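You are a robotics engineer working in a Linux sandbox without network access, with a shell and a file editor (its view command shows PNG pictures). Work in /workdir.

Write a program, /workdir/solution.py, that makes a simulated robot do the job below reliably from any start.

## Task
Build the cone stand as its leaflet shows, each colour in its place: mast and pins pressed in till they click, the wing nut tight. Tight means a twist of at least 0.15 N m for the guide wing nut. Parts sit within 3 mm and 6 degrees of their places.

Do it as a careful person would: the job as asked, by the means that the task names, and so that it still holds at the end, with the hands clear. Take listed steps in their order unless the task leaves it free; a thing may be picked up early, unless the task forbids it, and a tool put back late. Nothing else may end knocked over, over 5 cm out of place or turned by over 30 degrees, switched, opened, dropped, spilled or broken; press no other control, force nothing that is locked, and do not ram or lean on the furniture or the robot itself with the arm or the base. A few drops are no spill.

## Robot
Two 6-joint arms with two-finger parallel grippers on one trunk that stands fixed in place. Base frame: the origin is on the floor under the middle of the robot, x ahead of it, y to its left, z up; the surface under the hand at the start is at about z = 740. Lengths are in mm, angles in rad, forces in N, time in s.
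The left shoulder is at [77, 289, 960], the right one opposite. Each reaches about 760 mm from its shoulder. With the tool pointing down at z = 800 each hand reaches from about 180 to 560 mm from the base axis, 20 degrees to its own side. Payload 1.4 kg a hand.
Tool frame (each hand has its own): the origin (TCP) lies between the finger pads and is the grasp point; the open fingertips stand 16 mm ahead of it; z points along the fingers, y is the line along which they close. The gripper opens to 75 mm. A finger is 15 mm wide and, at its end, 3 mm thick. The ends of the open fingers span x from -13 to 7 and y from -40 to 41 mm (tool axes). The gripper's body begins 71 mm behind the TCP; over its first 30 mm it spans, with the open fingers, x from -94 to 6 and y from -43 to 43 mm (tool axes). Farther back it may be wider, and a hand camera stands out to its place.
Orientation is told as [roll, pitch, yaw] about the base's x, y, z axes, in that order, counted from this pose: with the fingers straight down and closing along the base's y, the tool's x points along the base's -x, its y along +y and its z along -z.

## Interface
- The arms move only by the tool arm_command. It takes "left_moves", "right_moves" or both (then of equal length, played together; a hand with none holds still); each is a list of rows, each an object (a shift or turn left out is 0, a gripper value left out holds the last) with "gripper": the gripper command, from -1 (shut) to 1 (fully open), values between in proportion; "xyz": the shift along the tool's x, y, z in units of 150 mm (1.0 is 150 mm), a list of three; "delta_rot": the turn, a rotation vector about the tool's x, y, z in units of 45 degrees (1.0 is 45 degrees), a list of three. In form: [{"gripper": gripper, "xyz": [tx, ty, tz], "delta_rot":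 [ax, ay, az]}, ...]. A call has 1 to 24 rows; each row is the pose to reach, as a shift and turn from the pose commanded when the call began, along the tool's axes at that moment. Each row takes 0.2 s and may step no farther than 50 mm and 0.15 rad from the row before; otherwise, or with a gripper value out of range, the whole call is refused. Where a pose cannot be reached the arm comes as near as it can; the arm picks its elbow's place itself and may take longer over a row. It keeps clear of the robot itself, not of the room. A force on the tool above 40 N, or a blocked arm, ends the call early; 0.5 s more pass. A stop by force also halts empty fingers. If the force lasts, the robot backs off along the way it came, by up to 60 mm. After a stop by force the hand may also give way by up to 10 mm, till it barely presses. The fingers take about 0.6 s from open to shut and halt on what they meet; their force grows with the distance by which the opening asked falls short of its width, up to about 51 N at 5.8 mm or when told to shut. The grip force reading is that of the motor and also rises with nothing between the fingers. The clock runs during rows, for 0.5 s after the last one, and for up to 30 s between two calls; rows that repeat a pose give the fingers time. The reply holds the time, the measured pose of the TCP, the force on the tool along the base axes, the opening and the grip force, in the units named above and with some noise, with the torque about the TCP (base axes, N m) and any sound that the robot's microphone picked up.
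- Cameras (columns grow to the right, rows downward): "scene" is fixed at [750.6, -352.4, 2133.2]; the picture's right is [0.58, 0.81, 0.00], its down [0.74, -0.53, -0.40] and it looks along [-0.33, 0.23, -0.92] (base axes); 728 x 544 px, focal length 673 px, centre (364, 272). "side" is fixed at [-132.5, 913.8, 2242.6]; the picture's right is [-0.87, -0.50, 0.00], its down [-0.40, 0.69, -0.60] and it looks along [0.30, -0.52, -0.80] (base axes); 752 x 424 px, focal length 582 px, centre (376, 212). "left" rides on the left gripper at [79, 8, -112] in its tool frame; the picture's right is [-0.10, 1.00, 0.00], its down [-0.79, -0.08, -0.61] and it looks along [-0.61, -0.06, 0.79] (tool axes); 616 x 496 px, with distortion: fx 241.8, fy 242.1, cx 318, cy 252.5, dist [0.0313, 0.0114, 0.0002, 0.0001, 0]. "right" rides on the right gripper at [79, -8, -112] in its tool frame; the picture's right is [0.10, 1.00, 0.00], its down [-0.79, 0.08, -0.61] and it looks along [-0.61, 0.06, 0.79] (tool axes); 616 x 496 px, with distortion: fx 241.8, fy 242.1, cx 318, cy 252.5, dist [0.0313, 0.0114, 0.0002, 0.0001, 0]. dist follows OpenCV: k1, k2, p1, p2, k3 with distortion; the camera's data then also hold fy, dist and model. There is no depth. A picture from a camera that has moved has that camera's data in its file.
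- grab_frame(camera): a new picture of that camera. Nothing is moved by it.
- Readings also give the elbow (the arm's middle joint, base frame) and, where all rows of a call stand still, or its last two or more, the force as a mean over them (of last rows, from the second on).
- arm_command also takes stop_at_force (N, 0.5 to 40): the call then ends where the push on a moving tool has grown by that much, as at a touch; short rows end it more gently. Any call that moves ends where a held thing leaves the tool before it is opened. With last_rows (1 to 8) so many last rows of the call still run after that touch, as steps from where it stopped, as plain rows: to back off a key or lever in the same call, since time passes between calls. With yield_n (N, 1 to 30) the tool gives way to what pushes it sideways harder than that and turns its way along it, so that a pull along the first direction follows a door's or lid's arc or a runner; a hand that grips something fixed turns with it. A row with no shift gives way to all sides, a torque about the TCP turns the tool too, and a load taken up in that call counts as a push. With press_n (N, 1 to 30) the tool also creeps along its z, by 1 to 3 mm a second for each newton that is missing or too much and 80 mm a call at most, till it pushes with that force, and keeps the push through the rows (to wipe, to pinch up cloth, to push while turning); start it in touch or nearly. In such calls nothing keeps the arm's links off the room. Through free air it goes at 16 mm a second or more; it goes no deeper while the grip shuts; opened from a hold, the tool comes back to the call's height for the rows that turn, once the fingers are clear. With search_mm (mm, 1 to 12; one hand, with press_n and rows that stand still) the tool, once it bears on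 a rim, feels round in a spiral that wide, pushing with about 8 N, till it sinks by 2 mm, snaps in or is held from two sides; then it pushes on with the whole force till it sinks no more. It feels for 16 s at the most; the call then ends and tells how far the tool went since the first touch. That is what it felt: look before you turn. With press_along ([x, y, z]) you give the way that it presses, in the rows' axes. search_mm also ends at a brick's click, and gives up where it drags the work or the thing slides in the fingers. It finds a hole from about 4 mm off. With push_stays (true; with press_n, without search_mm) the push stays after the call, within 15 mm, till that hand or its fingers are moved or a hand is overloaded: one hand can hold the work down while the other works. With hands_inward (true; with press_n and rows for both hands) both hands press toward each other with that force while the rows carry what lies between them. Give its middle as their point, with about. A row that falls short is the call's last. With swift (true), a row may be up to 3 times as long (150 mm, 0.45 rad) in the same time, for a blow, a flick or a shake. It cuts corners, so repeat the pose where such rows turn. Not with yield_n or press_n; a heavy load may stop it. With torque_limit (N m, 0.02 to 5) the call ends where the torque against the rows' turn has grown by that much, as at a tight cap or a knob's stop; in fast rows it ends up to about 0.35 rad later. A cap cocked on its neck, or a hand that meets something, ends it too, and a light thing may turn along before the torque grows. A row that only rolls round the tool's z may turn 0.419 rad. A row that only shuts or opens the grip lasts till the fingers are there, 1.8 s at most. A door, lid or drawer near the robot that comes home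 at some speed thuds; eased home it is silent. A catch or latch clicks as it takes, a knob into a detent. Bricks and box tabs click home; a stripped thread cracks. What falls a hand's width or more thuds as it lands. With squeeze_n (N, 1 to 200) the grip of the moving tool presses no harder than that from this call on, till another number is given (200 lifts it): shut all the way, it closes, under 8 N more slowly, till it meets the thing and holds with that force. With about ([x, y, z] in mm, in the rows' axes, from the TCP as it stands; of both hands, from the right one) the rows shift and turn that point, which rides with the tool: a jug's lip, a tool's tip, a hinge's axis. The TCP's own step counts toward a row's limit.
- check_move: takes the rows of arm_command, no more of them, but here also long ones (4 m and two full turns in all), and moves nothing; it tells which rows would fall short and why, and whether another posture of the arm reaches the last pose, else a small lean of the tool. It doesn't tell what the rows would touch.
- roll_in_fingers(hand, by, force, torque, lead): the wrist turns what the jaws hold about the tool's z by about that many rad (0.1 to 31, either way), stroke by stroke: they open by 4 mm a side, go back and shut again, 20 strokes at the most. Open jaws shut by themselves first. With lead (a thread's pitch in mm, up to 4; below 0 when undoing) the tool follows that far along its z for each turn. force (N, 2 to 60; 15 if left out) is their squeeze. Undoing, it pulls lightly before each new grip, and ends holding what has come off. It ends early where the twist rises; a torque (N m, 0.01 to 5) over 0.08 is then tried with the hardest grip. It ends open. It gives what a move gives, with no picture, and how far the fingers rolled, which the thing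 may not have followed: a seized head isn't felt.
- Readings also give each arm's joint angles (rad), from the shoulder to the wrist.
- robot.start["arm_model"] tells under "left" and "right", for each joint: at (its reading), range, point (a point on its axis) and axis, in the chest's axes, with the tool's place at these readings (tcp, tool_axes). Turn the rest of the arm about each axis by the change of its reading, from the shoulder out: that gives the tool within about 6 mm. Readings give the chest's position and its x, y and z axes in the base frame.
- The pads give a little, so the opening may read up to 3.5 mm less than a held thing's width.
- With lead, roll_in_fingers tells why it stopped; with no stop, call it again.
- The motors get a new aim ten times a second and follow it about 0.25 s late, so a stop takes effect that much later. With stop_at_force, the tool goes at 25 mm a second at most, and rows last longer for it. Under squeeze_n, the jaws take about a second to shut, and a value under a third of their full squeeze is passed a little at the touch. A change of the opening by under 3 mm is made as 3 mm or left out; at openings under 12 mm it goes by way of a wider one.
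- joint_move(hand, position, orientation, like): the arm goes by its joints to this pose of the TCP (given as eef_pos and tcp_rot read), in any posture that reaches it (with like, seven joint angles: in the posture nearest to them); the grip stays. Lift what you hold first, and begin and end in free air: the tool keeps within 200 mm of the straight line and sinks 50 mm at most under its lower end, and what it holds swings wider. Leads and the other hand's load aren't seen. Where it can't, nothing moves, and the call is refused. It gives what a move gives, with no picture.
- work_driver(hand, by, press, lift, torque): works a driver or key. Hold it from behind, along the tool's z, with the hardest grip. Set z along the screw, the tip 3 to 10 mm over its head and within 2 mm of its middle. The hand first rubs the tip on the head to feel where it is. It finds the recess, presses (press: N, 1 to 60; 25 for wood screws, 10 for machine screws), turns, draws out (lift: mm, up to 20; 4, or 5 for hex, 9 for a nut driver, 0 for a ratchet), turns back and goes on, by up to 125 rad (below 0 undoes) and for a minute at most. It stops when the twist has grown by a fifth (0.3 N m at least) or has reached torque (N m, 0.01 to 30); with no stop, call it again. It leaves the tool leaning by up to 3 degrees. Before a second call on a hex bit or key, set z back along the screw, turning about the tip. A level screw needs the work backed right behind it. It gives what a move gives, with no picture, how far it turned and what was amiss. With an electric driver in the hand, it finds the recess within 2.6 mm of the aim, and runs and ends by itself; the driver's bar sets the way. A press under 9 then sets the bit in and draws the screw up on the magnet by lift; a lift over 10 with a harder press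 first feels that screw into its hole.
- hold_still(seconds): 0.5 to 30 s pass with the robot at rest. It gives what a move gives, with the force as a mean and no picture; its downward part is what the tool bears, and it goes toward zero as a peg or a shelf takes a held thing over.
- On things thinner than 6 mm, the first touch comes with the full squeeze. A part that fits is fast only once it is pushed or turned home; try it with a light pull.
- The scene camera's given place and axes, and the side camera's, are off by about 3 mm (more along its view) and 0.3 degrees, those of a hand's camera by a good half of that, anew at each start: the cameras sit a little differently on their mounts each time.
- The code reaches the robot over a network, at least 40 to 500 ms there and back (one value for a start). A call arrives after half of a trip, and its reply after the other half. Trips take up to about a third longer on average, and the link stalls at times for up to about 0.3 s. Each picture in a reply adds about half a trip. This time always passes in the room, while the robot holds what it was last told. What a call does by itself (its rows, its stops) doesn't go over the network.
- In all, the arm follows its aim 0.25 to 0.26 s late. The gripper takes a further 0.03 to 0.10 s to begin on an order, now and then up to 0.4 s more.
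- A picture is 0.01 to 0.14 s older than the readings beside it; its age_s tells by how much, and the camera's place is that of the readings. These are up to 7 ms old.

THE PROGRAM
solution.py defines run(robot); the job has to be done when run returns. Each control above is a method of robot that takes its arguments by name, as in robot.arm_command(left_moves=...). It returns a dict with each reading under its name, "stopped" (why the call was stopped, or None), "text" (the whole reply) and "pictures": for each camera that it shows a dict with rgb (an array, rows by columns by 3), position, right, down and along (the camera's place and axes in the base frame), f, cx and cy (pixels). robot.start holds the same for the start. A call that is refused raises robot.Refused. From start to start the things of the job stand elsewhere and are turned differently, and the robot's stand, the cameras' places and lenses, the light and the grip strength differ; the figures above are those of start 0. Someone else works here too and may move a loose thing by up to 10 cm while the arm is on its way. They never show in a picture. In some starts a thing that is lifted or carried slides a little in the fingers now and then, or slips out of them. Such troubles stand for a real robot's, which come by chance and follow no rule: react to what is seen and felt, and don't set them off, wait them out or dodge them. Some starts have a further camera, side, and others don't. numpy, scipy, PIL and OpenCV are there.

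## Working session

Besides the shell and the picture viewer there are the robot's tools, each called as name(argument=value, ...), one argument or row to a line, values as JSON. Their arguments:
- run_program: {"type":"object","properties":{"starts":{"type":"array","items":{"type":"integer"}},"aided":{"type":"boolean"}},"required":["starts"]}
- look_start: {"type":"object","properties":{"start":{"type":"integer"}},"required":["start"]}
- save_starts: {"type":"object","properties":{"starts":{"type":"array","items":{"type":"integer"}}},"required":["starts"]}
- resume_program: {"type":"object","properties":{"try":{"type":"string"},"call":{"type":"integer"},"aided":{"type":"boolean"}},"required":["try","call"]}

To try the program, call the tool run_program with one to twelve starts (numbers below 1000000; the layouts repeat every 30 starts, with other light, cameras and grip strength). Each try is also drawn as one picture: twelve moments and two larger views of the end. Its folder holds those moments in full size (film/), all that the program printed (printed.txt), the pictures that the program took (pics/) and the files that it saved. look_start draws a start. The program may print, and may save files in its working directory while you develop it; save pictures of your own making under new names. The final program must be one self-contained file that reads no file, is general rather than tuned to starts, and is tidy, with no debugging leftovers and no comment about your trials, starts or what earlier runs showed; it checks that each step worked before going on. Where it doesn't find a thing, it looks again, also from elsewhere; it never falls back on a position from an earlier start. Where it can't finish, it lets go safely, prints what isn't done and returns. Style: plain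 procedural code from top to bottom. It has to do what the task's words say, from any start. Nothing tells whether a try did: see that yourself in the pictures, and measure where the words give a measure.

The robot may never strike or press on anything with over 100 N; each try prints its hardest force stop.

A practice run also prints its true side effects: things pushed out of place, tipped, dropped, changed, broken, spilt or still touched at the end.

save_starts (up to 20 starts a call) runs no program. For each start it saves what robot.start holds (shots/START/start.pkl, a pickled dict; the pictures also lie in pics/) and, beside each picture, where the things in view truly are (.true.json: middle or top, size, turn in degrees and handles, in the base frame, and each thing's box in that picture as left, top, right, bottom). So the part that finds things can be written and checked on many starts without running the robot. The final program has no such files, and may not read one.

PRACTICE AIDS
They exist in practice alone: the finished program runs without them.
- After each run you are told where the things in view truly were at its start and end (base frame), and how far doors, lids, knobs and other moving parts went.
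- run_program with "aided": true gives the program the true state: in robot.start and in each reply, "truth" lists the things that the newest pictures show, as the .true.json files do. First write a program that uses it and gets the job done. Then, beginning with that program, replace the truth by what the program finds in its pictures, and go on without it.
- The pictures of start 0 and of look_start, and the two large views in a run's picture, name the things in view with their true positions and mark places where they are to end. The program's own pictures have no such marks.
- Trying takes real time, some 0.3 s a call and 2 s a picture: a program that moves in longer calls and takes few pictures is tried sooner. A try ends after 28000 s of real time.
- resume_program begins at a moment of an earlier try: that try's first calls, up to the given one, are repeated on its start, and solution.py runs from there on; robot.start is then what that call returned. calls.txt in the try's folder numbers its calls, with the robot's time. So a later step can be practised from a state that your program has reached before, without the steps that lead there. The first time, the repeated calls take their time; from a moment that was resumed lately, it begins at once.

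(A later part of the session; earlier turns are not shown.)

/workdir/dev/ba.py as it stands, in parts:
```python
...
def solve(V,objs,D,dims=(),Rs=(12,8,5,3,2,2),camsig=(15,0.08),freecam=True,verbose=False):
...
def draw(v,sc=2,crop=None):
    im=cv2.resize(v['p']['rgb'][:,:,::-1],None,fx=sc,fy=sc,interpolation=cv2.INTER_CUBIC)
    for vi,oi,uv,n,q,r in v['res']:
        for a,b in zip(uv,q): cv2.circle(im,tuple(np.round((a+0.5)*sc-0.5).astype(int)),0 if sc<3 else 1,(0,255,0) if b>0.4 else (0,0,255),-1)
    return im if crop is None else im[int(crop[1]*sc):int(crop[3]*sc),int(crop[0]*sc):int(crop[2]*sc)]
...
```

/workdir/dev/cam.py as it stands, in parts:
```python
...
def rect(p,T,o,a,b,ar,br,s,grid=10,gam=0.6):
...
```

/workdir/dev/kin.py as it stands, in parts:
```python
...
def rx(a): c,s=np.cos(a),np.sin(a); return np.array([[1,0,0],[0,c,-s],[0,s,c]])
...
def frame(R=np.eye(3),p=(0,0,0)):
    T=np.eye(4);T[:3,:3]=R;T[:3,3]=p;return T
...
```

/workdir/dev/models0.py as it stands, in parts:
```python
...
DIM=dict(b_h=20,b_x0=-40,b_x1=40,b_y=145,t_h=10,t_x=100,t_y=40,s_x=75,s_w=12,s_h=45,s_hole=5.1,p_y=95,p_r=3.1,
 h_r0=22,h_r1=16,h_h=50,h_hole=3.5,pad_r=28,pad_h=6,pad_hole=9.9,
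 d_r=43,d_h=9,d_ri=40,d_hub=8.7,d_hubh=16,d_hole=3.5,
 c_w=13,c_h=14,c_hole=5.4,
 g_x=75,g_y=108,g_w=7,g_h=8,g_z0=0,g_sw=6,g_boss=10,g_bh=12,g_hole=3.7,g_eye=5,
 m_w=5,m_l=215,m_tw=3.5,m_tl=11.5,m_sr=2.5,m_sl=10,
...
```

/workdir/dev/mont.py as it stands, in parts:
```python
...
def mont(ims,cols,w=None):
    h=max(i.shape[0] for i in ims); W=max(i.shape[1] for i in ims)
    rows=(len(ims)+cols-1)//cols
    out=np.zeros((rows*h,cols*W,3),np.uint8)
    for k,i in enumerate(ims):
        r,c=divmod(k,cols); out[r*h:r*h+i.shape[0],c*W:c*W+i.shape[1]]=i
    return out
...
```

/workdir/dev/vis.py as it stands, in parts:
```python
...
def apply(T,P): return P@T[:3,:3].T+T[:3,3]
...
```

```bash
cd /workdir/dev; cat ba.py c4.py truth.py cam.py mont.py
```

```text
"""offline bundle adjustment with free cameras, object poses and dimensions"""
from models0 import *
import pickle,scipy.sparse as sp,scipy.sparse.linalg as spl
def toolT(r,h): return frame(Rot.from_euler('xyz',r[h+'_tcp_rot']).as_matrix()@R0,r[h+'_eef_pos'])
def view(e):
    p=e['pic'];v=dict(p=p,img=p['rgb'].astype(np.float32),C=camT(p),C0=camT(p),e=e)
    h=e['h']
    if h in SIDE: v['mount']=inv(toolT(e['r'],h))@v['C'];v['grip']=gripper(e['r'][h+'_width'])
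    return v
def samples(v,o,objs,SH):
    S=SH[o['kind']];M=inv(v['C'])@o['T'];eye=inv(M)[:3,3]
    P,ok=outline(S,eye);Y=apply(M,P[:,:3]);uv=pix(v['p'],Y);H,W=v['img'].shape[:2]
    ok&=(Y[:,2]>30)&(uv[:,0]>4)&(uv[:,0]<W-5)&(uv[:,1]>4)&(uv[:,1]<H-5)
    i=np.flatnonzero(ok)
    if len(i)<6: return None
    Wp=apply(o['T'],P[i,:3]);bad=Wp[:,2]<741.3
    for q in objs:
        Ti=inv(q['T']);bad|=blocked(SH[q['kind']]['solids'],apply(Ti,v['C'][:3,3]),apply(Ti,Wp),0.4 if q is o else -0.0 if q['kind']!='board' else 0.4)
    if 'grip' in v: bad|=blocked(v['grip'],v['mount'][:3,3],apply(v['mount'],Y[i]))
    i=i[~bad]
    if len(i)<6: return None
    d=pix(v['p'],apply(M,P[i,:3]+P[i,3:6]))-uv[i];L=np.linalg.norm(d,axis=1);t=unit(d)
    return i,uv[i],np.c_[t[:,1],-t[:,0]],np.minimum(L/2,1),P[i,:3],M,eye
def solve(V,objs,D,dims=(),Rs=(12,8,5,3,2,2),camsig=(15,0.08),freecam=True,verbose=False):
    nv,no=len(V),len(objs);N=6*nv+6*no+len(dims);kinds={o['kind'] for o in objs}
    for R in Rs:
        SH={k:mk(k,D) for k in kinds};dS={}
        for di,dn in enumerate(dims):
            for k in kinds:
                s=mk(k,{**D,dn:D[dn]+1e-4})
                if s['edges'].shape==SH[k]['edges'].shape and (np.any(s['edges']!=SH[k]['edges']) or s['cones']!=SH[k]['cones']): dS.setdefault(k,[]).append((di,s))
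                elif s['edges'].shape!=SH[k]['edges'].shape: D[dn]+=2e-4
        blocks=[]
        for vi,v in enumerate(V):
            for oi,o in enumerate(objs):
                if o.get('skip'): continue
                s=samples(v,o,objs,SH)
                if s is None: continue
                i,uv,n,w,P,M,eye=s;off,st=find_edges(v['img'],uv,n,R)
                Y=apply(M,P);G=np.stack([np.sum((pix(v['p'],Y+e*0.01)-uv)*n,1)/0.01 for e in np.eye(3)],1)
                Go=G@M[:3,:3];J=[-G,-np.cross(Y,G),Go,np.cross(P,Go)];idx=list(range(6*vi,6*vi+6))+list(range(6*nv+6*oi,6*nv+6*oi+6))
                for di,s2 in dS.get(o['kind'],[]):
                    J.append(np.sum((outline(s2,eye)[0][i,:3]-P)*Go,1)[:,None]/1e-4);idx.append(6*nv+6*no+di)
                blocks.append((np.array(idx),np.hstack(J),off,st,w,vi,oi,uv,n))
        A0=np.zeros((N,N));b0=np.zeros(N)
        for vi,v in enumerate(V):
            sg=np.repeat(v.get('sig',camsig),3);k=slice(6*vi,6*vi+6);A0[k,k]=np.diag(1/sg**2);b0[k]=logm(inv(v['C'])@v['C0'])/sg**2
        for oi,o in enumerate(objs):
            sg=np.array(o['sig'],float);k=slice(6*nv+6*oi,6*nv+6*oi+6);A0[k,k]=np.diag(1/sg**2);b0[k]=logm(inv(o['T'])@o['T0'])/sg**2
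        for di in range(len(dims)): A0[6*nv+6*no+di,6*nv+6*no+di]=1.0
        x=np.zeros(N)
        for sig in np.geomspace(R/2,max(R/6,0.4),5):
            A=A0.copy();b=b0.copy();res=[]
            for idx,J,off,st,w,vi,oi,uv,n in blocks:
                r=off-(J@x[idx])[:,None];q=np.clip((st-3)/12,0,1)*(st/np.maximum(st[:,:1],1e-6))*np.exp(-r*r/(2*sig*sig));q/=q.sum(1,keepdims=True)+0.1
                ww=q.sum(1)*w/sig**2*0.3;A[np.ix_(idx,idx)]+=J.T@(J*ww[:,None]);b[idx]+=J.T@((q*off).sum(1)*w/sig**2*0.3)
                res.append((vi,oi,uv,n,q.sum(1),(q*r).sum(1)/np.maximum(q.sum(1),1e-6)))
            x=np.linalg.solve(A,b)
        for vi,v in enumerate(V): v['C']=v['C']@expm(x[6*vi:6*vi+6])
        for oi,o in enumerate(objs): o['T']=o['T']@expm(x[6*nv+6*oi:6*nv+6*oi+6])
        for di,dn in enumerate(dims): D[dn]+=x[6*nv+6*no+di]
    cov=np.linalg.inv(A)
    for vi,v in enumerate(V):
        q=np.concatenate([r[4] for r in res if r[0]==vi]+[[0]]);rr=np.concatenate([r[5] for r in res if r[0]==vi]+[[0]])
        v['res']=[r for r in res if r[0]==vi];v['q']=(len(q),q.mean(),np.sqrt((q*rr*rr).sum()/(q.sum()+1e-6)));v['cov']=cov[6*vi:6*vi+6,6*vi:6*vi+6]
    return np.sqrt(np.diag(cov))[6*nv+6*no:]
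def draw(v,sc=2,crop=None):
    im=cv2.resize(v['p']['rgb'][:,:,::-1],None,fx=sc,fy=sc,interpolation=cv2.INTER_CUBIC)
    for vi,oi,uv,n,q,r in v['res']:
        for a,b in zip(uv,q): cv2.circle(im,tuple(np.round((a+0.5)*sc-0.5).astype(int)),0 if sc<3 else 1,(0,255,0) if b>0.4 else (0,0,255),-1)
    return im if crop is None else im[int(crop[1]*sc):int(crop[3]*sc),int(crop[0]*sc):int(crop[2]*sc)]
def scene_objs(s):
    from truth import things
    O=[];up=[1,1,.02,1e-4,1e-4,1e-4];th=things(s)
    def add(kind,T,sig): O.append(dict(kind=kind,T=T,T0=T.copy(),sig=sig))
    for t in th:
        c=np.array(t['centre']);c[2]=t['foot_top_z'][0];yaw=np.radians(t['yaw']);n=t['name']
        if t['tilt']: continue
        if n=='stand base': add('base',frame(rz(yaw+np.pi/2),c)@frame(p=(-30,0,0)),[.3,.3,.02,1e-4,1e-4,.005])
        if n=='cone dish': add('dish',frame(p=c),up)
        if n=='felt pad': add('pad',frame(p=c),[1,1,.5,.01,.01,1e-4])
        if n=='cone holder': add('holder',frame(p=c),up)
        if n=='topstitch cone': add('cone',frame(p=c),up)
        if n=='mast collar': add('collar',frame(rz(yaw),c),[1,1,.02,1e-4,1e-4,.02])
        if n=='brass washer': add('washer',frame(p=c),[1,1,.5,.01,.01,1e-4]);Bd=frame(rz(yaw+np.pi),(c[0],c[1],740))@frame(p=(110,0,0));add('board',Bd,[3,3,.02,1e-4,1e-4,.02])
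        if n=='thread guide': add('guide',frame(rz(yaw+np.pi/2),c)@frame(p=(35,0,0)),[1,1,.5,.02,.02,.02])
    for k in(-1,0,1): add('pin',Bd@frame(p=(135,68*k,22)),[3,3,2,.03,.03,1e-4])
    return O
from ba import *
np.set_printoptions(precision=2,suppress=True,linewidth=170)
def jac(h,q):
    L=links(h,q);T=L[-1];s=SIDE[h];ax=[(0,0,-s),(0,1,0),(0,1,0),(0,1,0),(-s,0,0),(0,1,0)]
    A=np.array([l[:3,:3]@a for l,a in zip(L,ax)]);P=np.array([l[:3,3] for l in L[:6]])
    return np.vstack([T[:3,:3].T@np.cross(A,T[:3,3]-P).T,T[:3,:3].T@A.T]),A,P,L
def grav(h,q):
    J,A,P,L=jac(h,q)
    ms=[(1,1.4,apply(L[1],np.array([0,0,132.]))),(2,1.0,apply(L[2],np.array([-55,0,120.]))),(3,.45,apply(L[3],np.array([0,0,60.]))),(4,.4,L[4][:3,3]),(5,.65,apply(L[6],np.array([-42,0,-85.])))]
    return np.array([sum(m*A[j]@np.cross(c-P[j],(0,0,-9.8e-3)) for k,m,c in ms if k>=j) for j in range(6)])
for s in (3,0,15):
  V=pickle.load(open(f'cam{s}.pkl','rb'))
  for h in('right','left'):
    X=[];Y=[];prev=None
    for v in V:
        if v['h']!=h: continue
        T=toolT(v['r'],h);M=inv(T)@v['C0'];Tt=v['C']@inv(M);q=ik(h,T);qc=ik(h,v['cmd'][h])
        J=jac(h,q)[0];g=grav(h,q);d=np.clip((q-(q if prev is None else prev))/0.006,-1,1)
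        if prev is not None: X.append(np.hstack([np.eye(6),J,J*g,J*d]));Y.append(logm(inv(T)@Tt))
        prev=q
    X=np.array(X);Y=np.array(Y);w=np.array([1,1,1,200,200,200.])/0.3
    pr=np.r_[[5]*3,[.05]*3,[.02]*6,[.003]*6,[.004]*6]
    for name,m in(('tool',range(6)),('+off',range(12)),('+grav',range(18)),('+play',range(24))):
        m=list(m);A=(X[:,:,m]*w[:,None]).reshape(-1,len(m));x=np.linalg.solve(A.T@A+np.diag(1/pr[m]**2),A.T@(Y*w).ravel())
        r=Y-X[:,:,m]@x;print(s,h,name,r.std(0)*[1,1,1,57.3,57.3,57.3])
    print('   tool',x[:3],np.degrees(x[3:6]),'off',np.degrees(x[6:12]),'\n   grav',np.degrees(x[12:18]),'play',np.degrees(x[18:]))
print(g)
import json,glob,pickle,numpy as np
def things(s):
    th={}
    for f in glob.glob(f'/workdir/shots/{s}/pics/*.true.json'):
        for t in json.load(open(f))['things']: th[(t['name'],tuple(t['centre']))]=t
    return [th[k] for k in sorted(th)]
def start(s): return pickle.load(open(f'/workdir/shots/{s}/start.pkl','rb'))
def one(s,n): return [t for t in things(s) if t['name']==n][0]
import numpy as np,cv2
from kin import *
def camT(p): return frame(np.array([p['right'],p['down'],p['along']]).T,p['position'])
def proj(p,T,X):
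    Y=(X-T[:3,3])@T[:3,:3];x=Y[...,0]/Y[...,2];y=Y[...,1]/Y[...,2];r=x*x+y*y
    k=p.get('dist',np.zeros(5));g=1+k[0]*r+k[1]*r*r
    return np.stack([p['f']*(x*g+2*k[2]*x*y+k[3]*(r+2*x*x))+p['cx'],p.get('fy',p['f'])*(y*g+k[2]*(r+2*y*y)+2*k[3]*x*y)+p['cy']],-1)
def rect(p,T,o,a,b,ar,br,s,grid=10,gam=0.6):
    A,B=np.meshgrid(np.arange(ar[0],ar[1],1/s),np.arange(br[0],br[1],1/s))
    uv=proj(p,T,o+A[...,None]*a+B[...,None]*b).astype(np.float32)
    im=cv2.remap(p['rgb'][:,:,::-1].copy(),uv[...,0],uv[...,1],cv2.INTER_CUBIC)
    im=(255*(im/255.)**gam).astype(np.uint8);ov=im.copy()
    if grid:
        for v in range(int(np.ceil(ar[0]/grid))*grid,int(ar[1]),grid):
            x=int(round((v-ar[0])*s));cv2.line(ov,(x,0),(x,9999),(0,0,255) if v%(5*grid)==0 else (255,255,0),1)
            if v%(2*grid)==0: cv2.putText(im,str(v),(x+1,10),0,0.35,(0,0,255));cv2.putText(ov,str(v),(x+1,10),0,0.35,(0,0,255))
        for v in range(int(np.ceil(br[0]/grid))*grid,int(br[1]),grid):
            y=int(round((v-br[0])*s));cv2.line(ov,(0,y),(9999,y),(0,0,255) if v%(5*grid)==0 else (255,255,0),1)
            if v%(2*grid)==0: cv2.putText(im,str(v),(0,y-1),0,0.35,(0,0,255));cv2.putText(ov,str(v),(0,y-1),0,0.35,(0,0,255))
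    return cv2.addWeighted(im,0.75,ov,0.25,0)
import cv2,numpy as np,sys
def mont(ims,cols,w=None):
    h=max(i.shape[0] for i in ims); W=max(i.shape[1] for i in ims)
    rows=(len(ims)+cols-1)//cols
    out=np.zeros((rows*h,cols*W,3),np.uint8)
    for k,i in enumerate(ims):
        r,c=divmod(k,cols); out[r*h:r*h+i.shape[0],c*W:c*W+i.shape[1]]=i
    return out
if __name__=='__main__':
    out=sys.argv[1]; cols=int(sys.argv[2]); sc=float(sys.argv[3])
    ims=[]
    for f in sys.argv[4:]:
        i=cv2.imread(f); i=cv2.resize(i,None,fx=sc,fy=sc,interpolation=cv2.INTER_AREA if sc<1 else cv2.INTER_CUBIC)
        cv2.putText(i,f[-32:],(3,14),0,0.45,(0,255,255),1); ims.append(i)
    cv2.imwrite(out,mont(ims,cols))
```

View /workdir/start0/pics/000_scene.png

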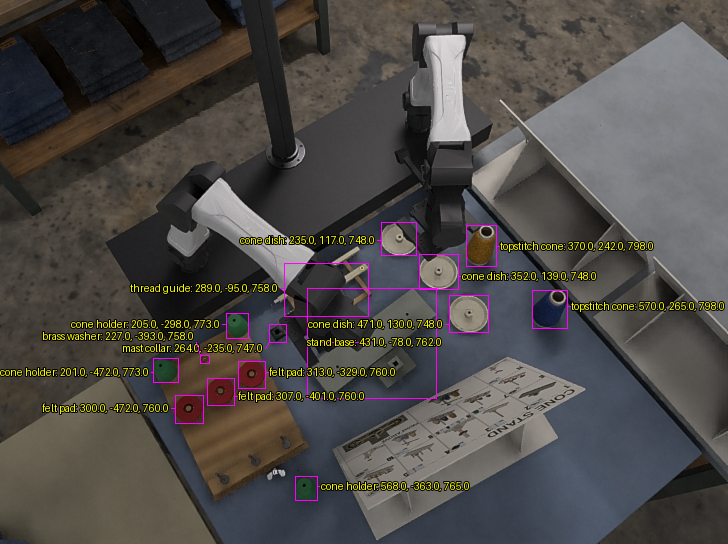

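```bash
cd /workdir; cat dev/e2.py; cat dev/c6.py; ls runs runs/007_start21 runs/007_start21/pics | head -80
```

```text
def run(robot):
    init(robot); D=np.radians
    NUT={21:(345,-312),13:(272,-82),17:(335,-385),23:(497,-220)}
    tr=robot.start['truth']
    B=[t for t in tr if t['name']=='stand base'][0]['centre'];bx,by=B[:2]
    W=[t for t in tr if t['name']=='brass washer'][0]['centre']
    C=[t for t in tr if t['name']=='mast collar'][0]['centre']
    s={124:21,-41:13,-17:17,5:23}[int(by)];nut=NUT[s]
    def look(h,tgt,yaw,pit,dist,tag,ang=0.3,zmin=830):
        T=tool((0,0,0),D(yaw),D(pit));a=T[:3,:3]@np.array([-np.sin(ang),0,np.cos(ang)])
        T[:3,3]=np.array(tgt)-a*dist-T[:3,:3]@np.array([79,0,-112])
        T[2,3]=max(T[2,3],zmin)
        if margin(ik(h,T))<0.05: print('no',tag,yaw,pit);return
        U=S['cmd'][h].copy();U[2,3]=max(U[2,3],900);V=T.copy();V[2,3]=max(V[2,3],900)
        move(h,U)
        if move(h,V) and move(h,T): snap(h,tag)
    move('left',tool((330,250,980),0,D(10)))
    for yaw,pit in((0,0),(60,0),(-60,0),(0,25),(50,30),(-45,30),(100,0)):
        look('right',(*nut,750),yaw,pit,150,'nut',0.35,785 if s in(13,21) else 800)
    for yaw,pit in((0,0),(30,30)): look('right',W,yaw,pit,160,'washer',0.35,815)
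    for yaw,pit in((0,10),(25,35),(-15,50),(35,55)): look('right',(W[0]+243,W[1],800),yaw,pit,215,'pin',0.3,835)
    for yaw,pit in((0,0),(50,0),(70,25),(30,30)): look('right',(bx-235,by-90,760),yaw,pit,160,'mast',0.35,800)
    look('right',(bx-190,by,760),60,10,250,'rack');look('right',(bx-190,by,760),20,0,250,'rack')
    move('right',tool((300,-300,950),0,D(10)))
    ds=sorted(t['centre'] for t in tr if t['name']=='cone dish');ks=sorted(t['centre'] for t in tr if t['name']=='topstitch cone')
    for yaw,pit in((0,0),(-10,25),(-30,40)): look('left',ds[1],yaw,pit,180,'dish',0.35,800)
    for yaw,pit in((0,10),(10,45),(25,60)): look('left',ks[2],yaw,pit,260,'cone',0.3,890)
    dump()
from ba import *
from cam import rect
from mont import mont
V,O=pickle.load(open('v13.pkl','rb'));ims=[];Z=np.array([0,0,1.])
def side(v,c,ar,br,s):
    d=c-v['C'][:3,3];d[2]=0;a=unit(np.cross(d,Z));return rect(v['p'],v['C'],c,a,-Z,ar,br,s,grid=5,gam=0.9)
near=lambda v,k:min([o for o in O if o['kind']==k],key=lambda o:np.linalg.norm(np.cross(unit(o['T'][:3,3]-v['C'][:3,3]),v['C'][:3,:3]@unit(np.array([0,-.35,1])))))['T'][:3,3]*(1,1,0)+(0,0,740)
tag=lambda t:[v for v in V if v['e']['tag']==t]
r1=[side(v,near(v,'pin'),(-25,25),(-125,-5),6) for v in tag('pin')]+[side(v,near(v,'cone'),(-40,40),(-125,-5+0),6)[:720] for v in tag('cone')[-1:]]+[side(v,near(v,'cone'),(-40,40),(-115,5),6) for v in tag('cone')[:1]]
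r2=[side(v,near(v,'dish'),(-50,50),(-45,30),6) for v in tag('dish')[-1:]]+[rect(v['p'],v['C'],near(v,'dish')+(0,0,9),np.array([0,-1.,0]),np.array([-1.,0,0]),(-50,50),(-25,50),6,grid=5,gam=1) for v in tag('dish')[:1]]+[side(v,near(v,'washer'),(-25,25),(-35,2.5),12) for v in tag('washer')[-1:]]
a,b=np.hstack(r1),np.hstack(r2);cv2.imwrite('m1.png',mont([a,b],1)[:a.shape[0]+b.shape[0]])
runs:
002_start1
004_start0
005_start0
005_start15
005_start3
006_start21
007_start13
007_start21

runs/007_start21:
calls.txt
film
film.png
log.pkl
pics
printed.txt
solution.py

runs/007_start21/pics:
000_left.json
000_left.png
000_right.json
000_right.png
000_scene.json
000_scene.png
000_side.json
000_side.png
006_right.json
006_right.png
011_right.json
011_right.png
016_right.json
016_right.png
021_right.json
021_right.png
026_right.json
026_right.png
031_right.json
031_right.png
036_right.json
036_right.png
041_right.json
041_right.png
046_right.json
046_right.png
051_right.json
051_right.png
055_right.json
055_right.png
060_right.json
060_right.png
065_right.json
065_right.png
070_right.json
070_right.png
075_right.json
075_right.png
080_right.json
080_right.png
088_left.json
088_left.png
093_left.json
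093_left.png
098_left.json
098_left.png
103_left.json
103_left.png
107_left.json
107_left.png
```

```bash
cd /workdir/dev; export OMP_NUM_THREADS=1; cat > c7.py <<'E'
from ba import *
from mont import mont
V,O=pickle.load(open('v21.pkl','rb'))
for v in V: print(v['e']['tag'],np.round(v['q'],2),np.round(v['C'][:3,3]))
tag=lambda t:[v for v in V if v['e']['tag']==t]
ims=[draw(v,1)[:300] for v in tag('mast')+tag('rack')]
cv2.imwrite('m1.png',cv2.resize(mont(ims,2),None,fx=1.5,fy=1.5))
for o in O: print(o['kind'],np.round(o['T'][:3,3],1),np.round(np.degrees(np.arctan2(o['T'][1,0],o['T'][0,0])),1))
E
python3 c7.py
```

```text
nut [7.26e+02 8.20e-01 3.30e-01] [ 298. -324.  903.]
nut [5.09e+02 7.40e-01 3.20e-01] [ 333. -363.  905.]
nut [4.15e+02 7.30e-01 3.60e-01] [ 314. -275.  905.]
nut [1.128e+03 7.400e-01 3.800e-01] [ 241. -322.  862.]
nut [1.418e+03 7.300e-01 3.700e-01] [ 282. -407.  854.]
nut [7.02e+02 7.10e-01 3.60e-01] [ 256. -238.  854.]
nut [5.77e+02 7.70e-01 3.20e-01] [ 363. -363.  905.]
washer [1.044e+03 8.000e-01 3.100e-01] [ 281. -189.  937.]
washer [2.227e+03 7.300e-01 3.700e-01] [ 231. -251.  881.]
pin [1.807e+03 6.800e-01 3.400e-01] [ 425. -258.  941.]
pin [1.042e+03 6.800e-01 3.200e-01] [ 383. -140.  889.]
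pin [1.887e+03 6.800e-01 3.600e-01] [ 413. -303.  872.]
mast [1.198e+03 7.600e-01 3.400e-01] [255.  20. 917.]
mast [6.11e+02 7.40e-01 3.00e-01] [279. -18. 919.]
mast [1.137e+03 7.000e-01 3.300e-01] [274. -82. 881.]
mast [1.872e+03 6.900e-01 3.900e-01] [204. -44. 867.]
dish [6.6e+02 8.1e-01 2.7e-01] [392. 334. 922.]
dish [1.108e+03 7.600e-01 3.200e-01] [332. 359. 879.]
dish [2.031e+03 7.800e-01 3.300e-01] [325. 413. 842.]
cone [4.76e+02 6.70e-01 3.70e-01] [367. 413. 920.]
cone [356.     0.58   0.37] [368. 355. 883.]
washer [ 330.5 -178.1  757. ] -0.0
board [ 442.1 -177.3  740. ] 0.5
dish [343.7 350.  740. ] -0.0
dish [452.9 330.5 740. ] 0.0
dish [585.  330.7 740. ] -0.0
holder [ 491.8 -148.8  748. ] 0.0
holder [ 526.1 -265.9  748. ] 0.0
holder [ 681.1 -147.2  740. ] 0.0
pad [ 410.1 -105.4  756.5] -0.0
pad [ 410.7 -177.5  756.6] -0.0
pad [ 411.3 -249.7  756.8] -0.0
collar [ 295.1 -272.6  748. ] 85.9
base [507.2 123.9 740. ] 0.3
guide [417.1  77.  751.9] -6.1
cone [296.2 467.1 740. ] -0.0
cone [400.  474.9 740. ] -0.0
cone [600.7 455.4 740. ] 0.0
pin [ 577.  -244.5  758.9] -0.0
pin [ 576.4 -176.3  761.8] 0.0
pin [ 576.1 -108.2  761.5] 0.0
```

View /workdir/dev/m1.png

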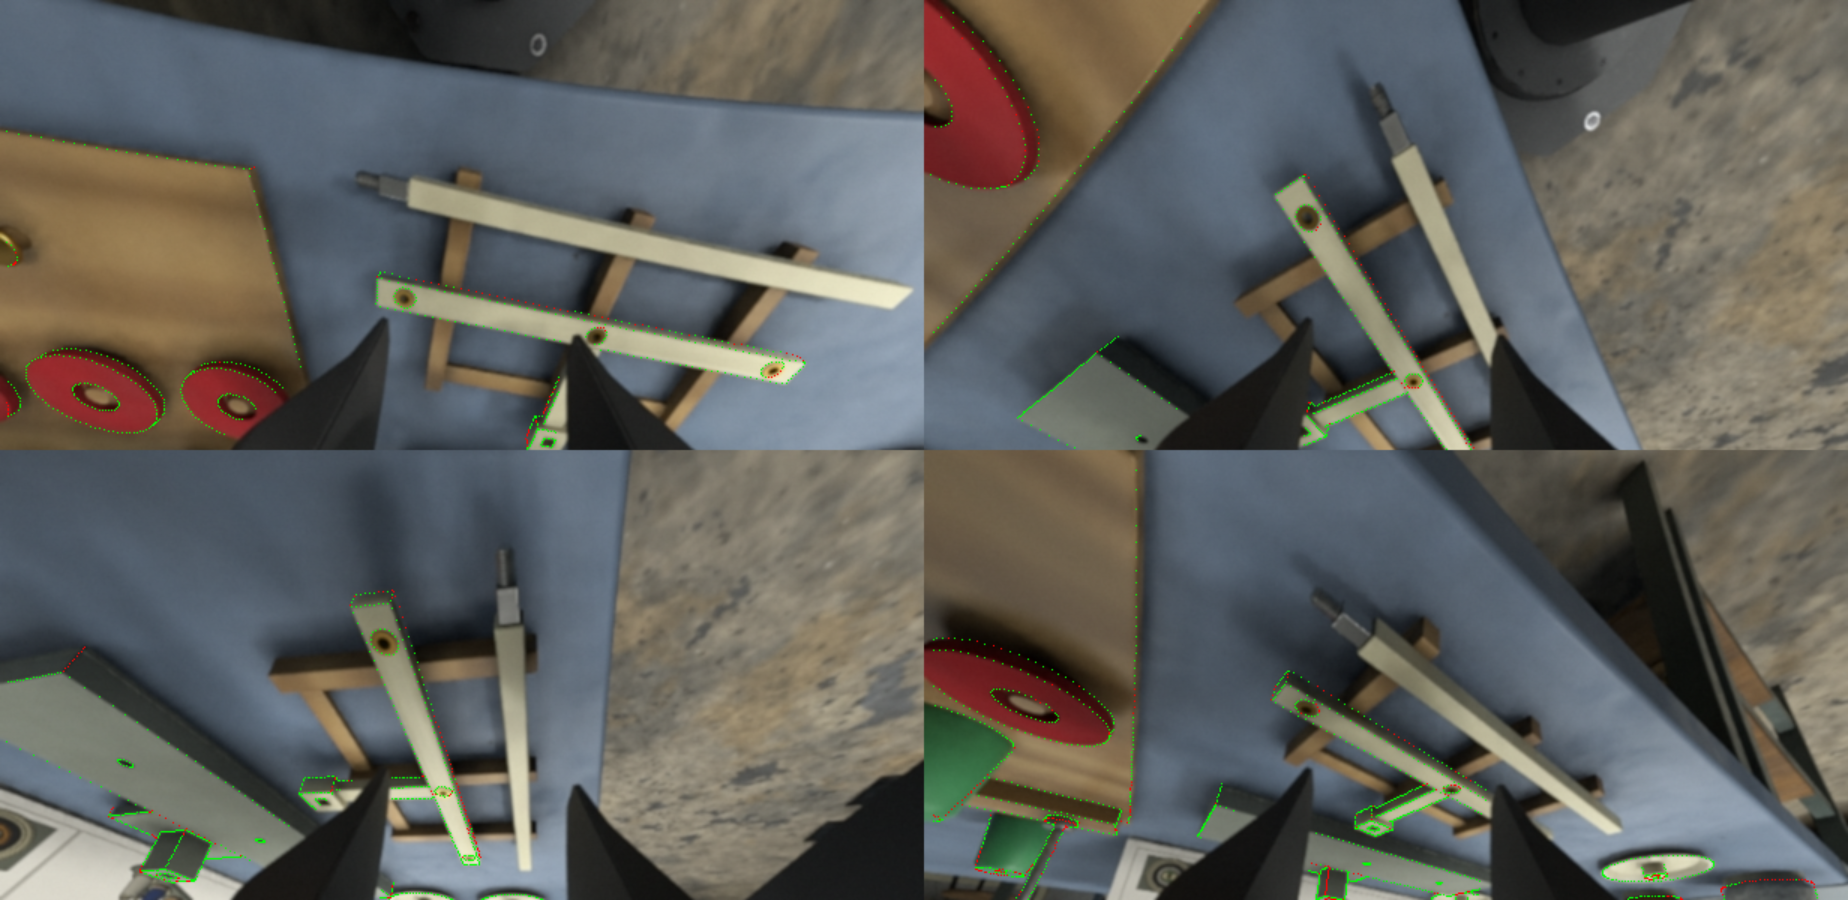

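```bash
cd /workdir/dev; export OMP_NUM_THREADS=1; cat > c7.py <<'E'
from ba import *
from mont import mont
from cam import rect
V,O=pickle.load(open('v21.pkl','rb'))
tag=lambda t:[v for v in V if v['e']['tag']==t]
g=[o for o in O if o['kind']=='guide'][0]['T']
ims=[]
for v in tag('mast')[:3:2]:
  for z in (762,752):
    ims.append(rect(v['p'],v['C'],np.r_[g[:2,3],z],g[:3,1]*-1,g[:3,0]*-1,(-170,170),(-10,150),2.7,grid=10,gam=0.9))
cv2.imwrite('m1.png',mont(ims,2))
E
python3 c7.py
```

```text
(no output)
```

View /workdir/dev/m1.png

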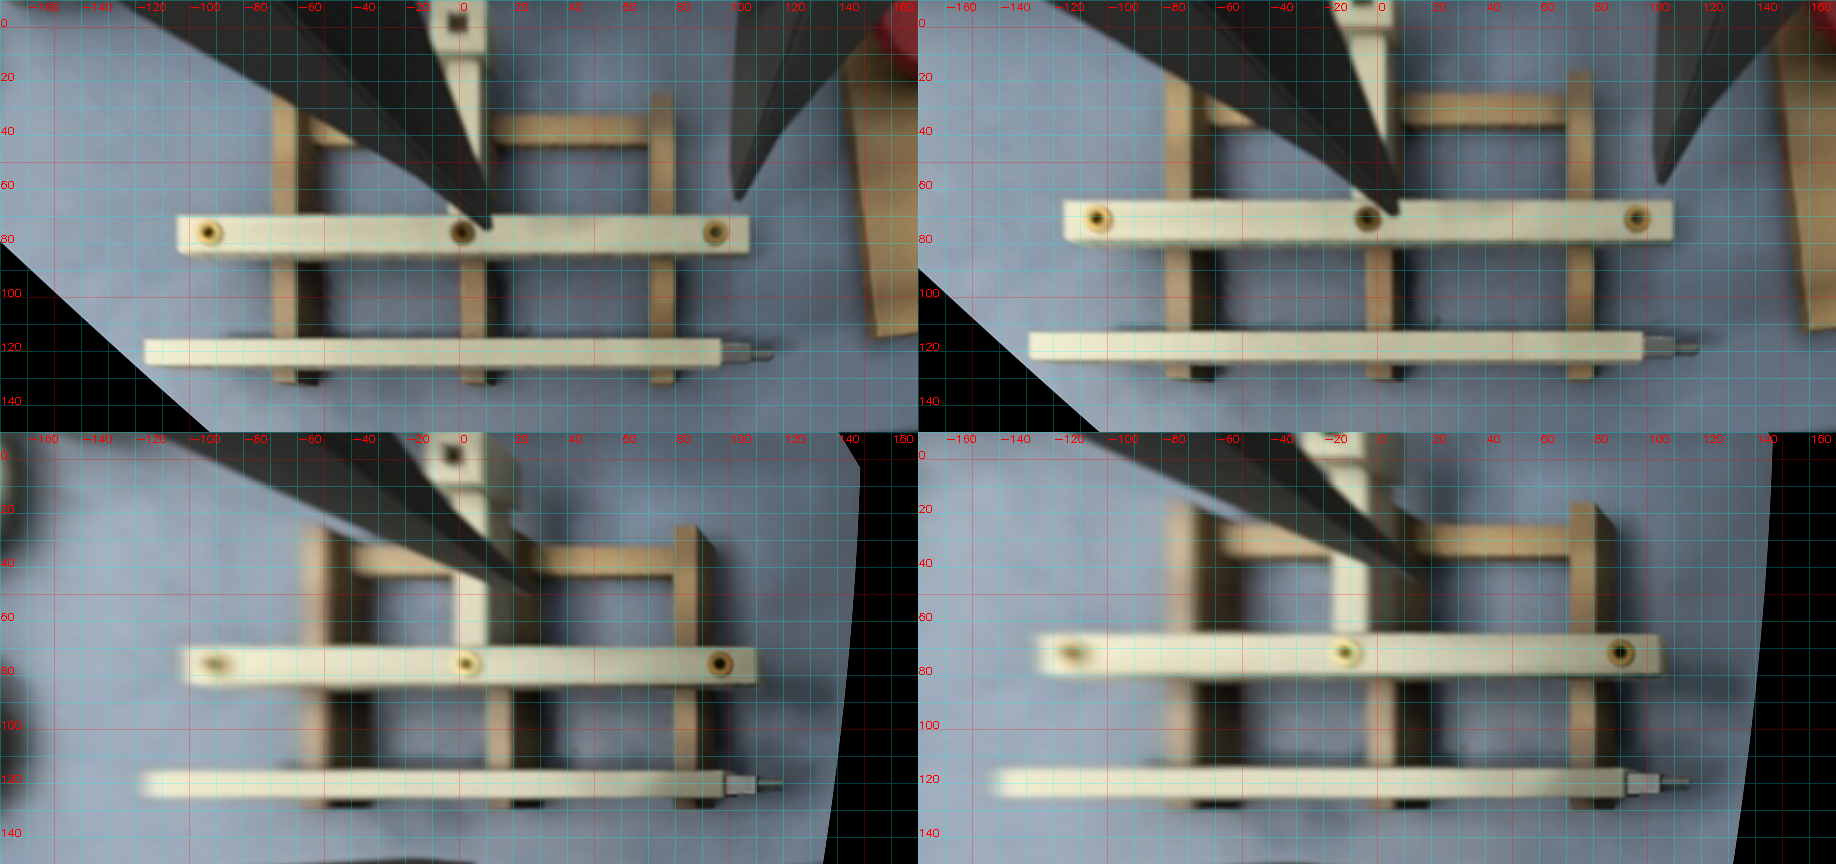

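```bash
cd /workdir/dev; export OMP_NUM_THREADS=1; cat > c7.py <<'E'
from ba import *
from mont import mont
from cam import rect
V,O=pickle.load(open('v21.pkl','rb'))
tag=lambda t:[v for v in V if v['e']['tag']==t]
g=[o for o in O if o['kind']=='guide'][0]['T']
T=frame(g[:3,:3],np.r_[g[:2,3],757])@frame(rx(np.pi/2),(-120,117,0))
O.append(dict(kind='mast',T=T,T0=T.copy(),sig=[2,.3,3,.01,.03,.01]))
D=dict(DIM);D['m_l']=214
dims=['m_w','m_l','m_tw','m_tl','m_sr','m_sl','g_y','g_w','g_h','g_eye','g_x','g_bh','g_boss','g_hole','g_sw']
W=tag('mast')
s=solve(W,O,D,dims,Rs=(4,3,2,2,2))
for d,x in zip(dims,s): print(d,round(D[d],2),round(x,2))
print(O[-1]['T'].round(3))
ims=[]
for v in W:
    c=pix(v['p'],apply(inv(v['C'])@O[-1]['T'],np.array([0,0,222.])))
    ims.append(draw(v,8,(c[0]-28,c[1]-28,c[0]+28,c[1]+28)))
for v in W:
    c=pix(v['p'],apply(inv(v['C'])@O[-1]['T'],np.array([0,0,222.])));v['res']=[]
    ims.append(draw(v,8,(c[0]-28,c[1]-28,c[0]+28,c[1]+28)))
cv2.imwrite('m1.png',mont(ims,4))
ims=[]
for v in tag('nut'):
    c=pix(v['p'],apply(inv(v['C']),np.array([340,-312,748.])));v['res']=[]
    ims.append(draw(v,4,(c[0]-55,max(0,c[1]-55),c[0]+55,c[1]+55)))
cv2.imwrite('m2.png',mont(ims,4))
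E
python3 c7.py
```

```text
Traceback (most recent call last):
  File "/workdir/dev/c7.py", line 12, in <module>
    s=solve(W,O,D,dims,Rs=(4,3,2,2,2))
  File "/workdir/dev/ba.py", line 37, in solve
    s=samples(v,o,objs,SH)
  File "/workdir/dev/ba.py", line 12, in samples
    P,ok=outline(S,eye);Y=apply(M,P[:,:3]);uv=pix(v['p'],Y);H,W=v['img'].shape[:2]
                                                                ~^^^^^^^
KeyError: 'img'
```

View /workdir/dev/m1.png

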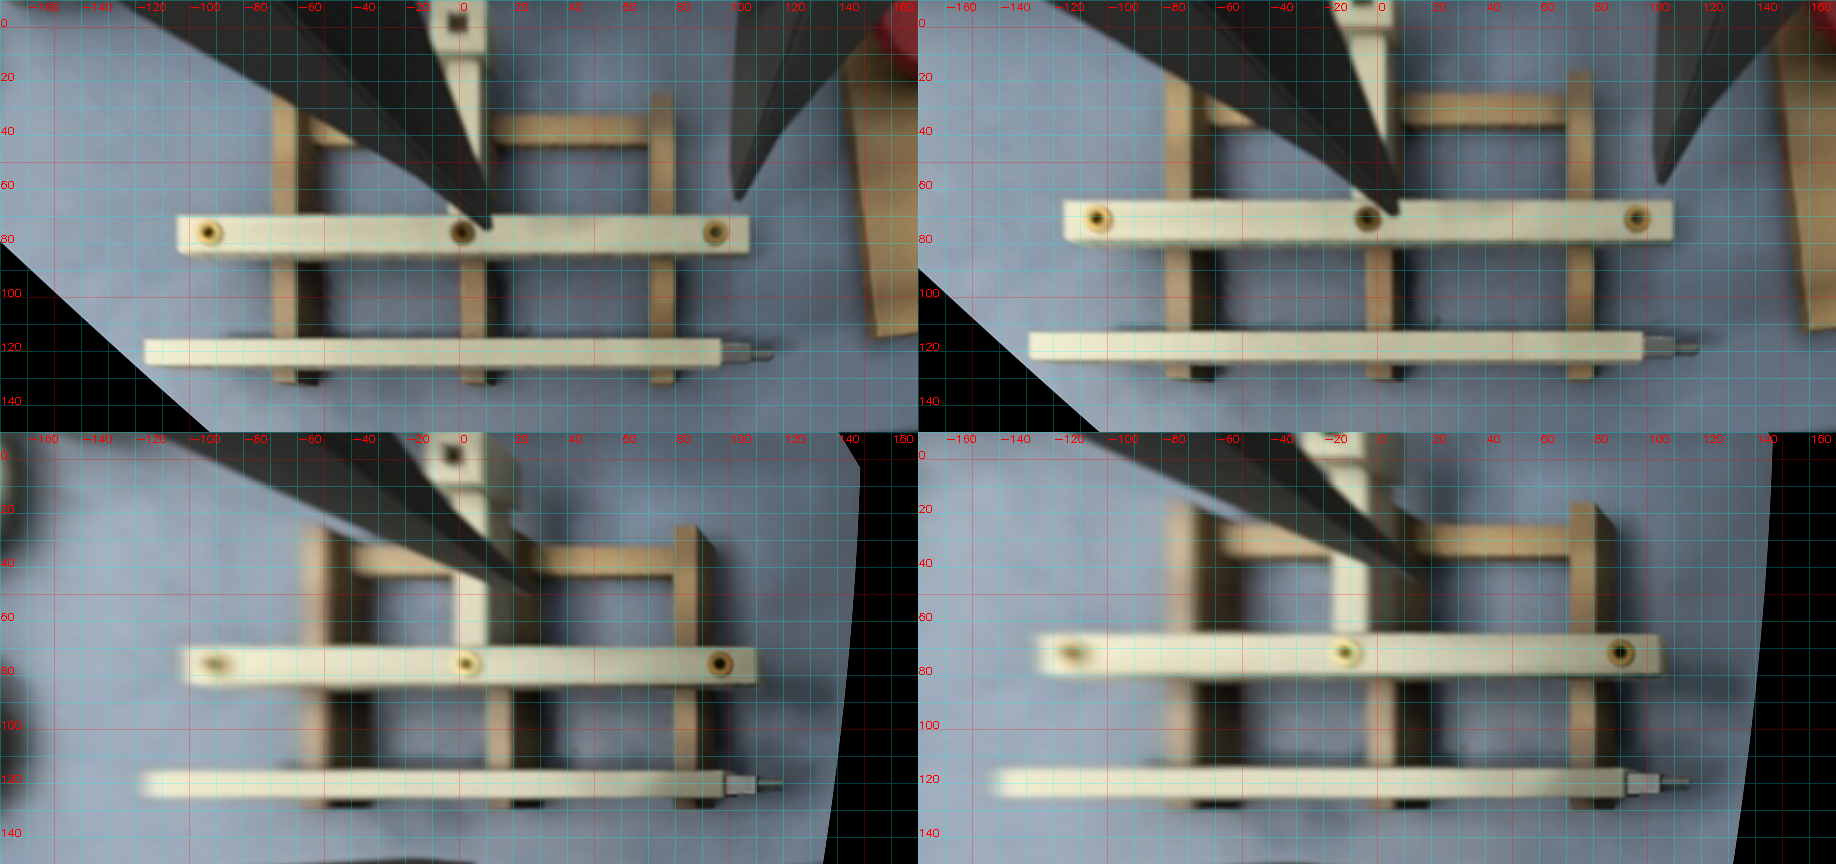

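View /workdir/dev/m2.png

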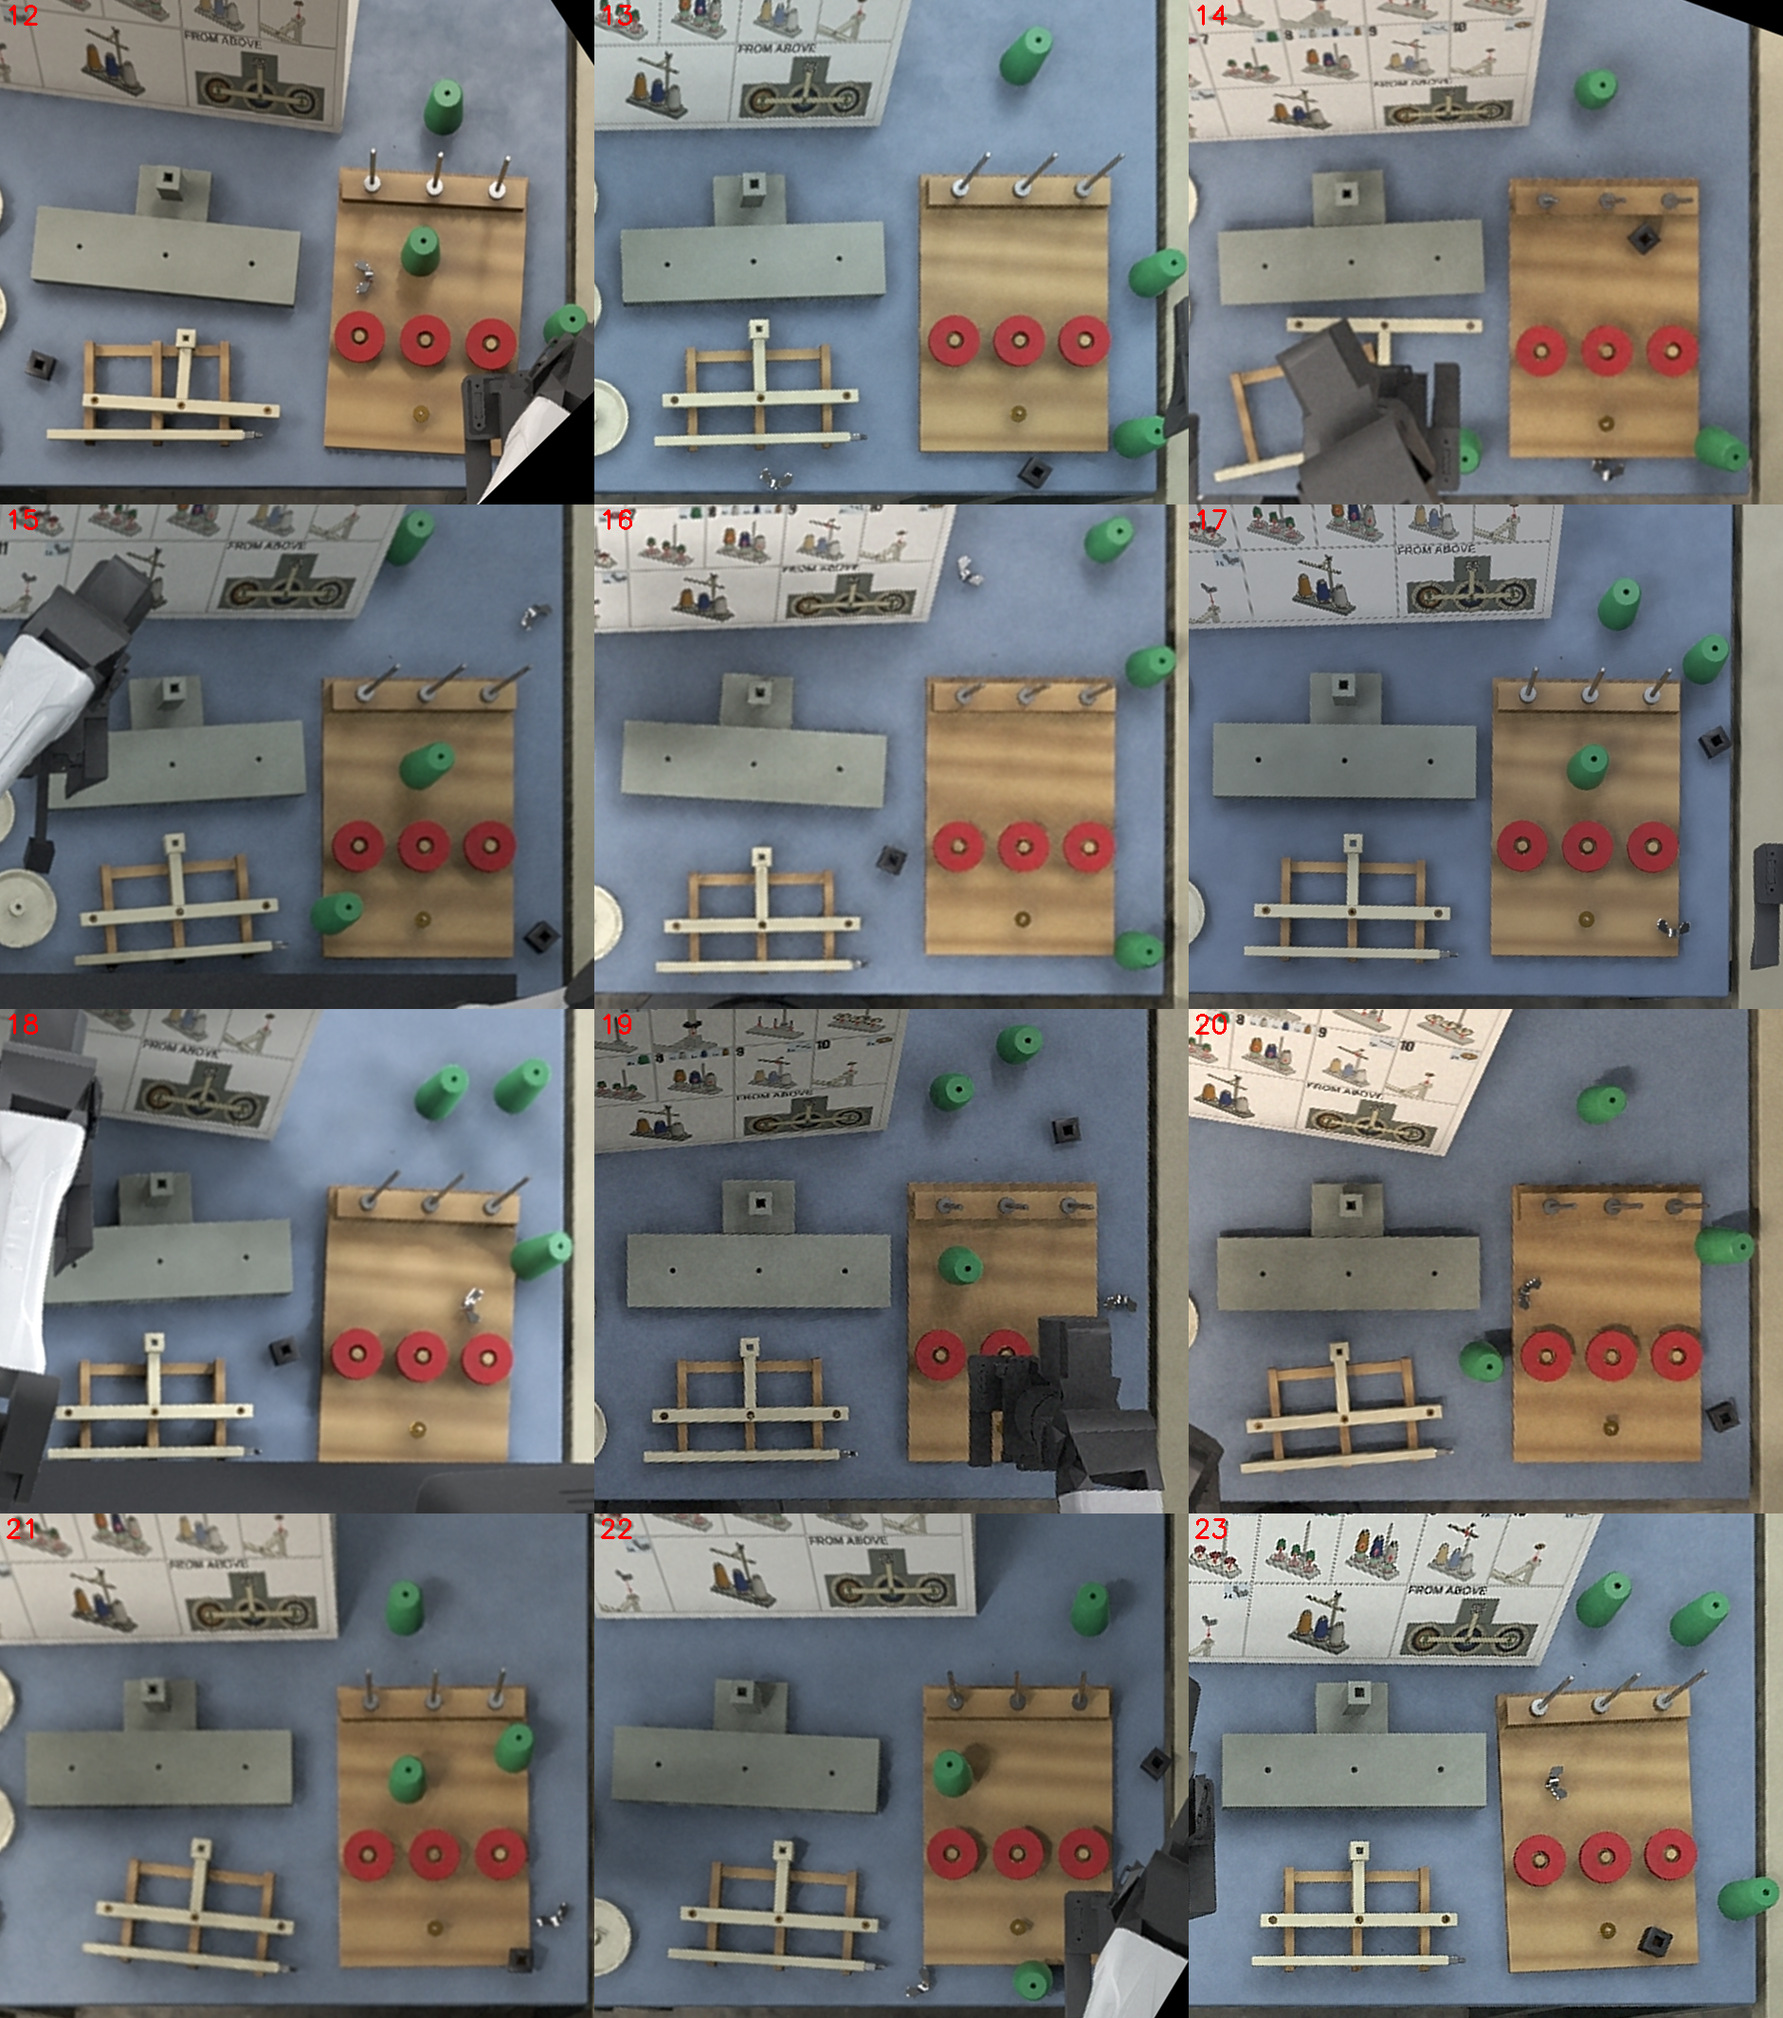

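```bash
cd /workdir/dev; export OMP_NUM_THREADS=1; sed -i "s/^tag=lambda/for v in V: v['img']=v['p']['rgb'].astype(np.float32)\ntag=lambda/" c7.py; python3 c7.py
```

```text
m_w 4.89 0.02
m_l 214.68 0.39
m_tw 3.37 0.05
m_tl 11.66 0.11
m_sr 2.08 0.08
m_sl 9.36 0.12
g_y 107.93 0.1
g_w 7.02 0.03
g_h 7.04 0.11
g_eye 4.67 0.05
g_x 75.33 0.16
g_bh 11.27 0.17
g_boss 10.14 0.08
g_hole 3.57 0.17
g_sw 6.09 0.07
[[ 9.94000e-01 -6.00000e-03 -1.07000e-01  3.10642e+02]
 [-1.07000e-01 -0.00000e+00 -9.94000e-01  2.07854e+02]
 [ 6.00000e-03  1.00000e+00 -1.00000e-03  7.57453e+02]
 [ 0.00000e+00  0.00000e+00  0.00000e+00  1.00000e+00]]
```

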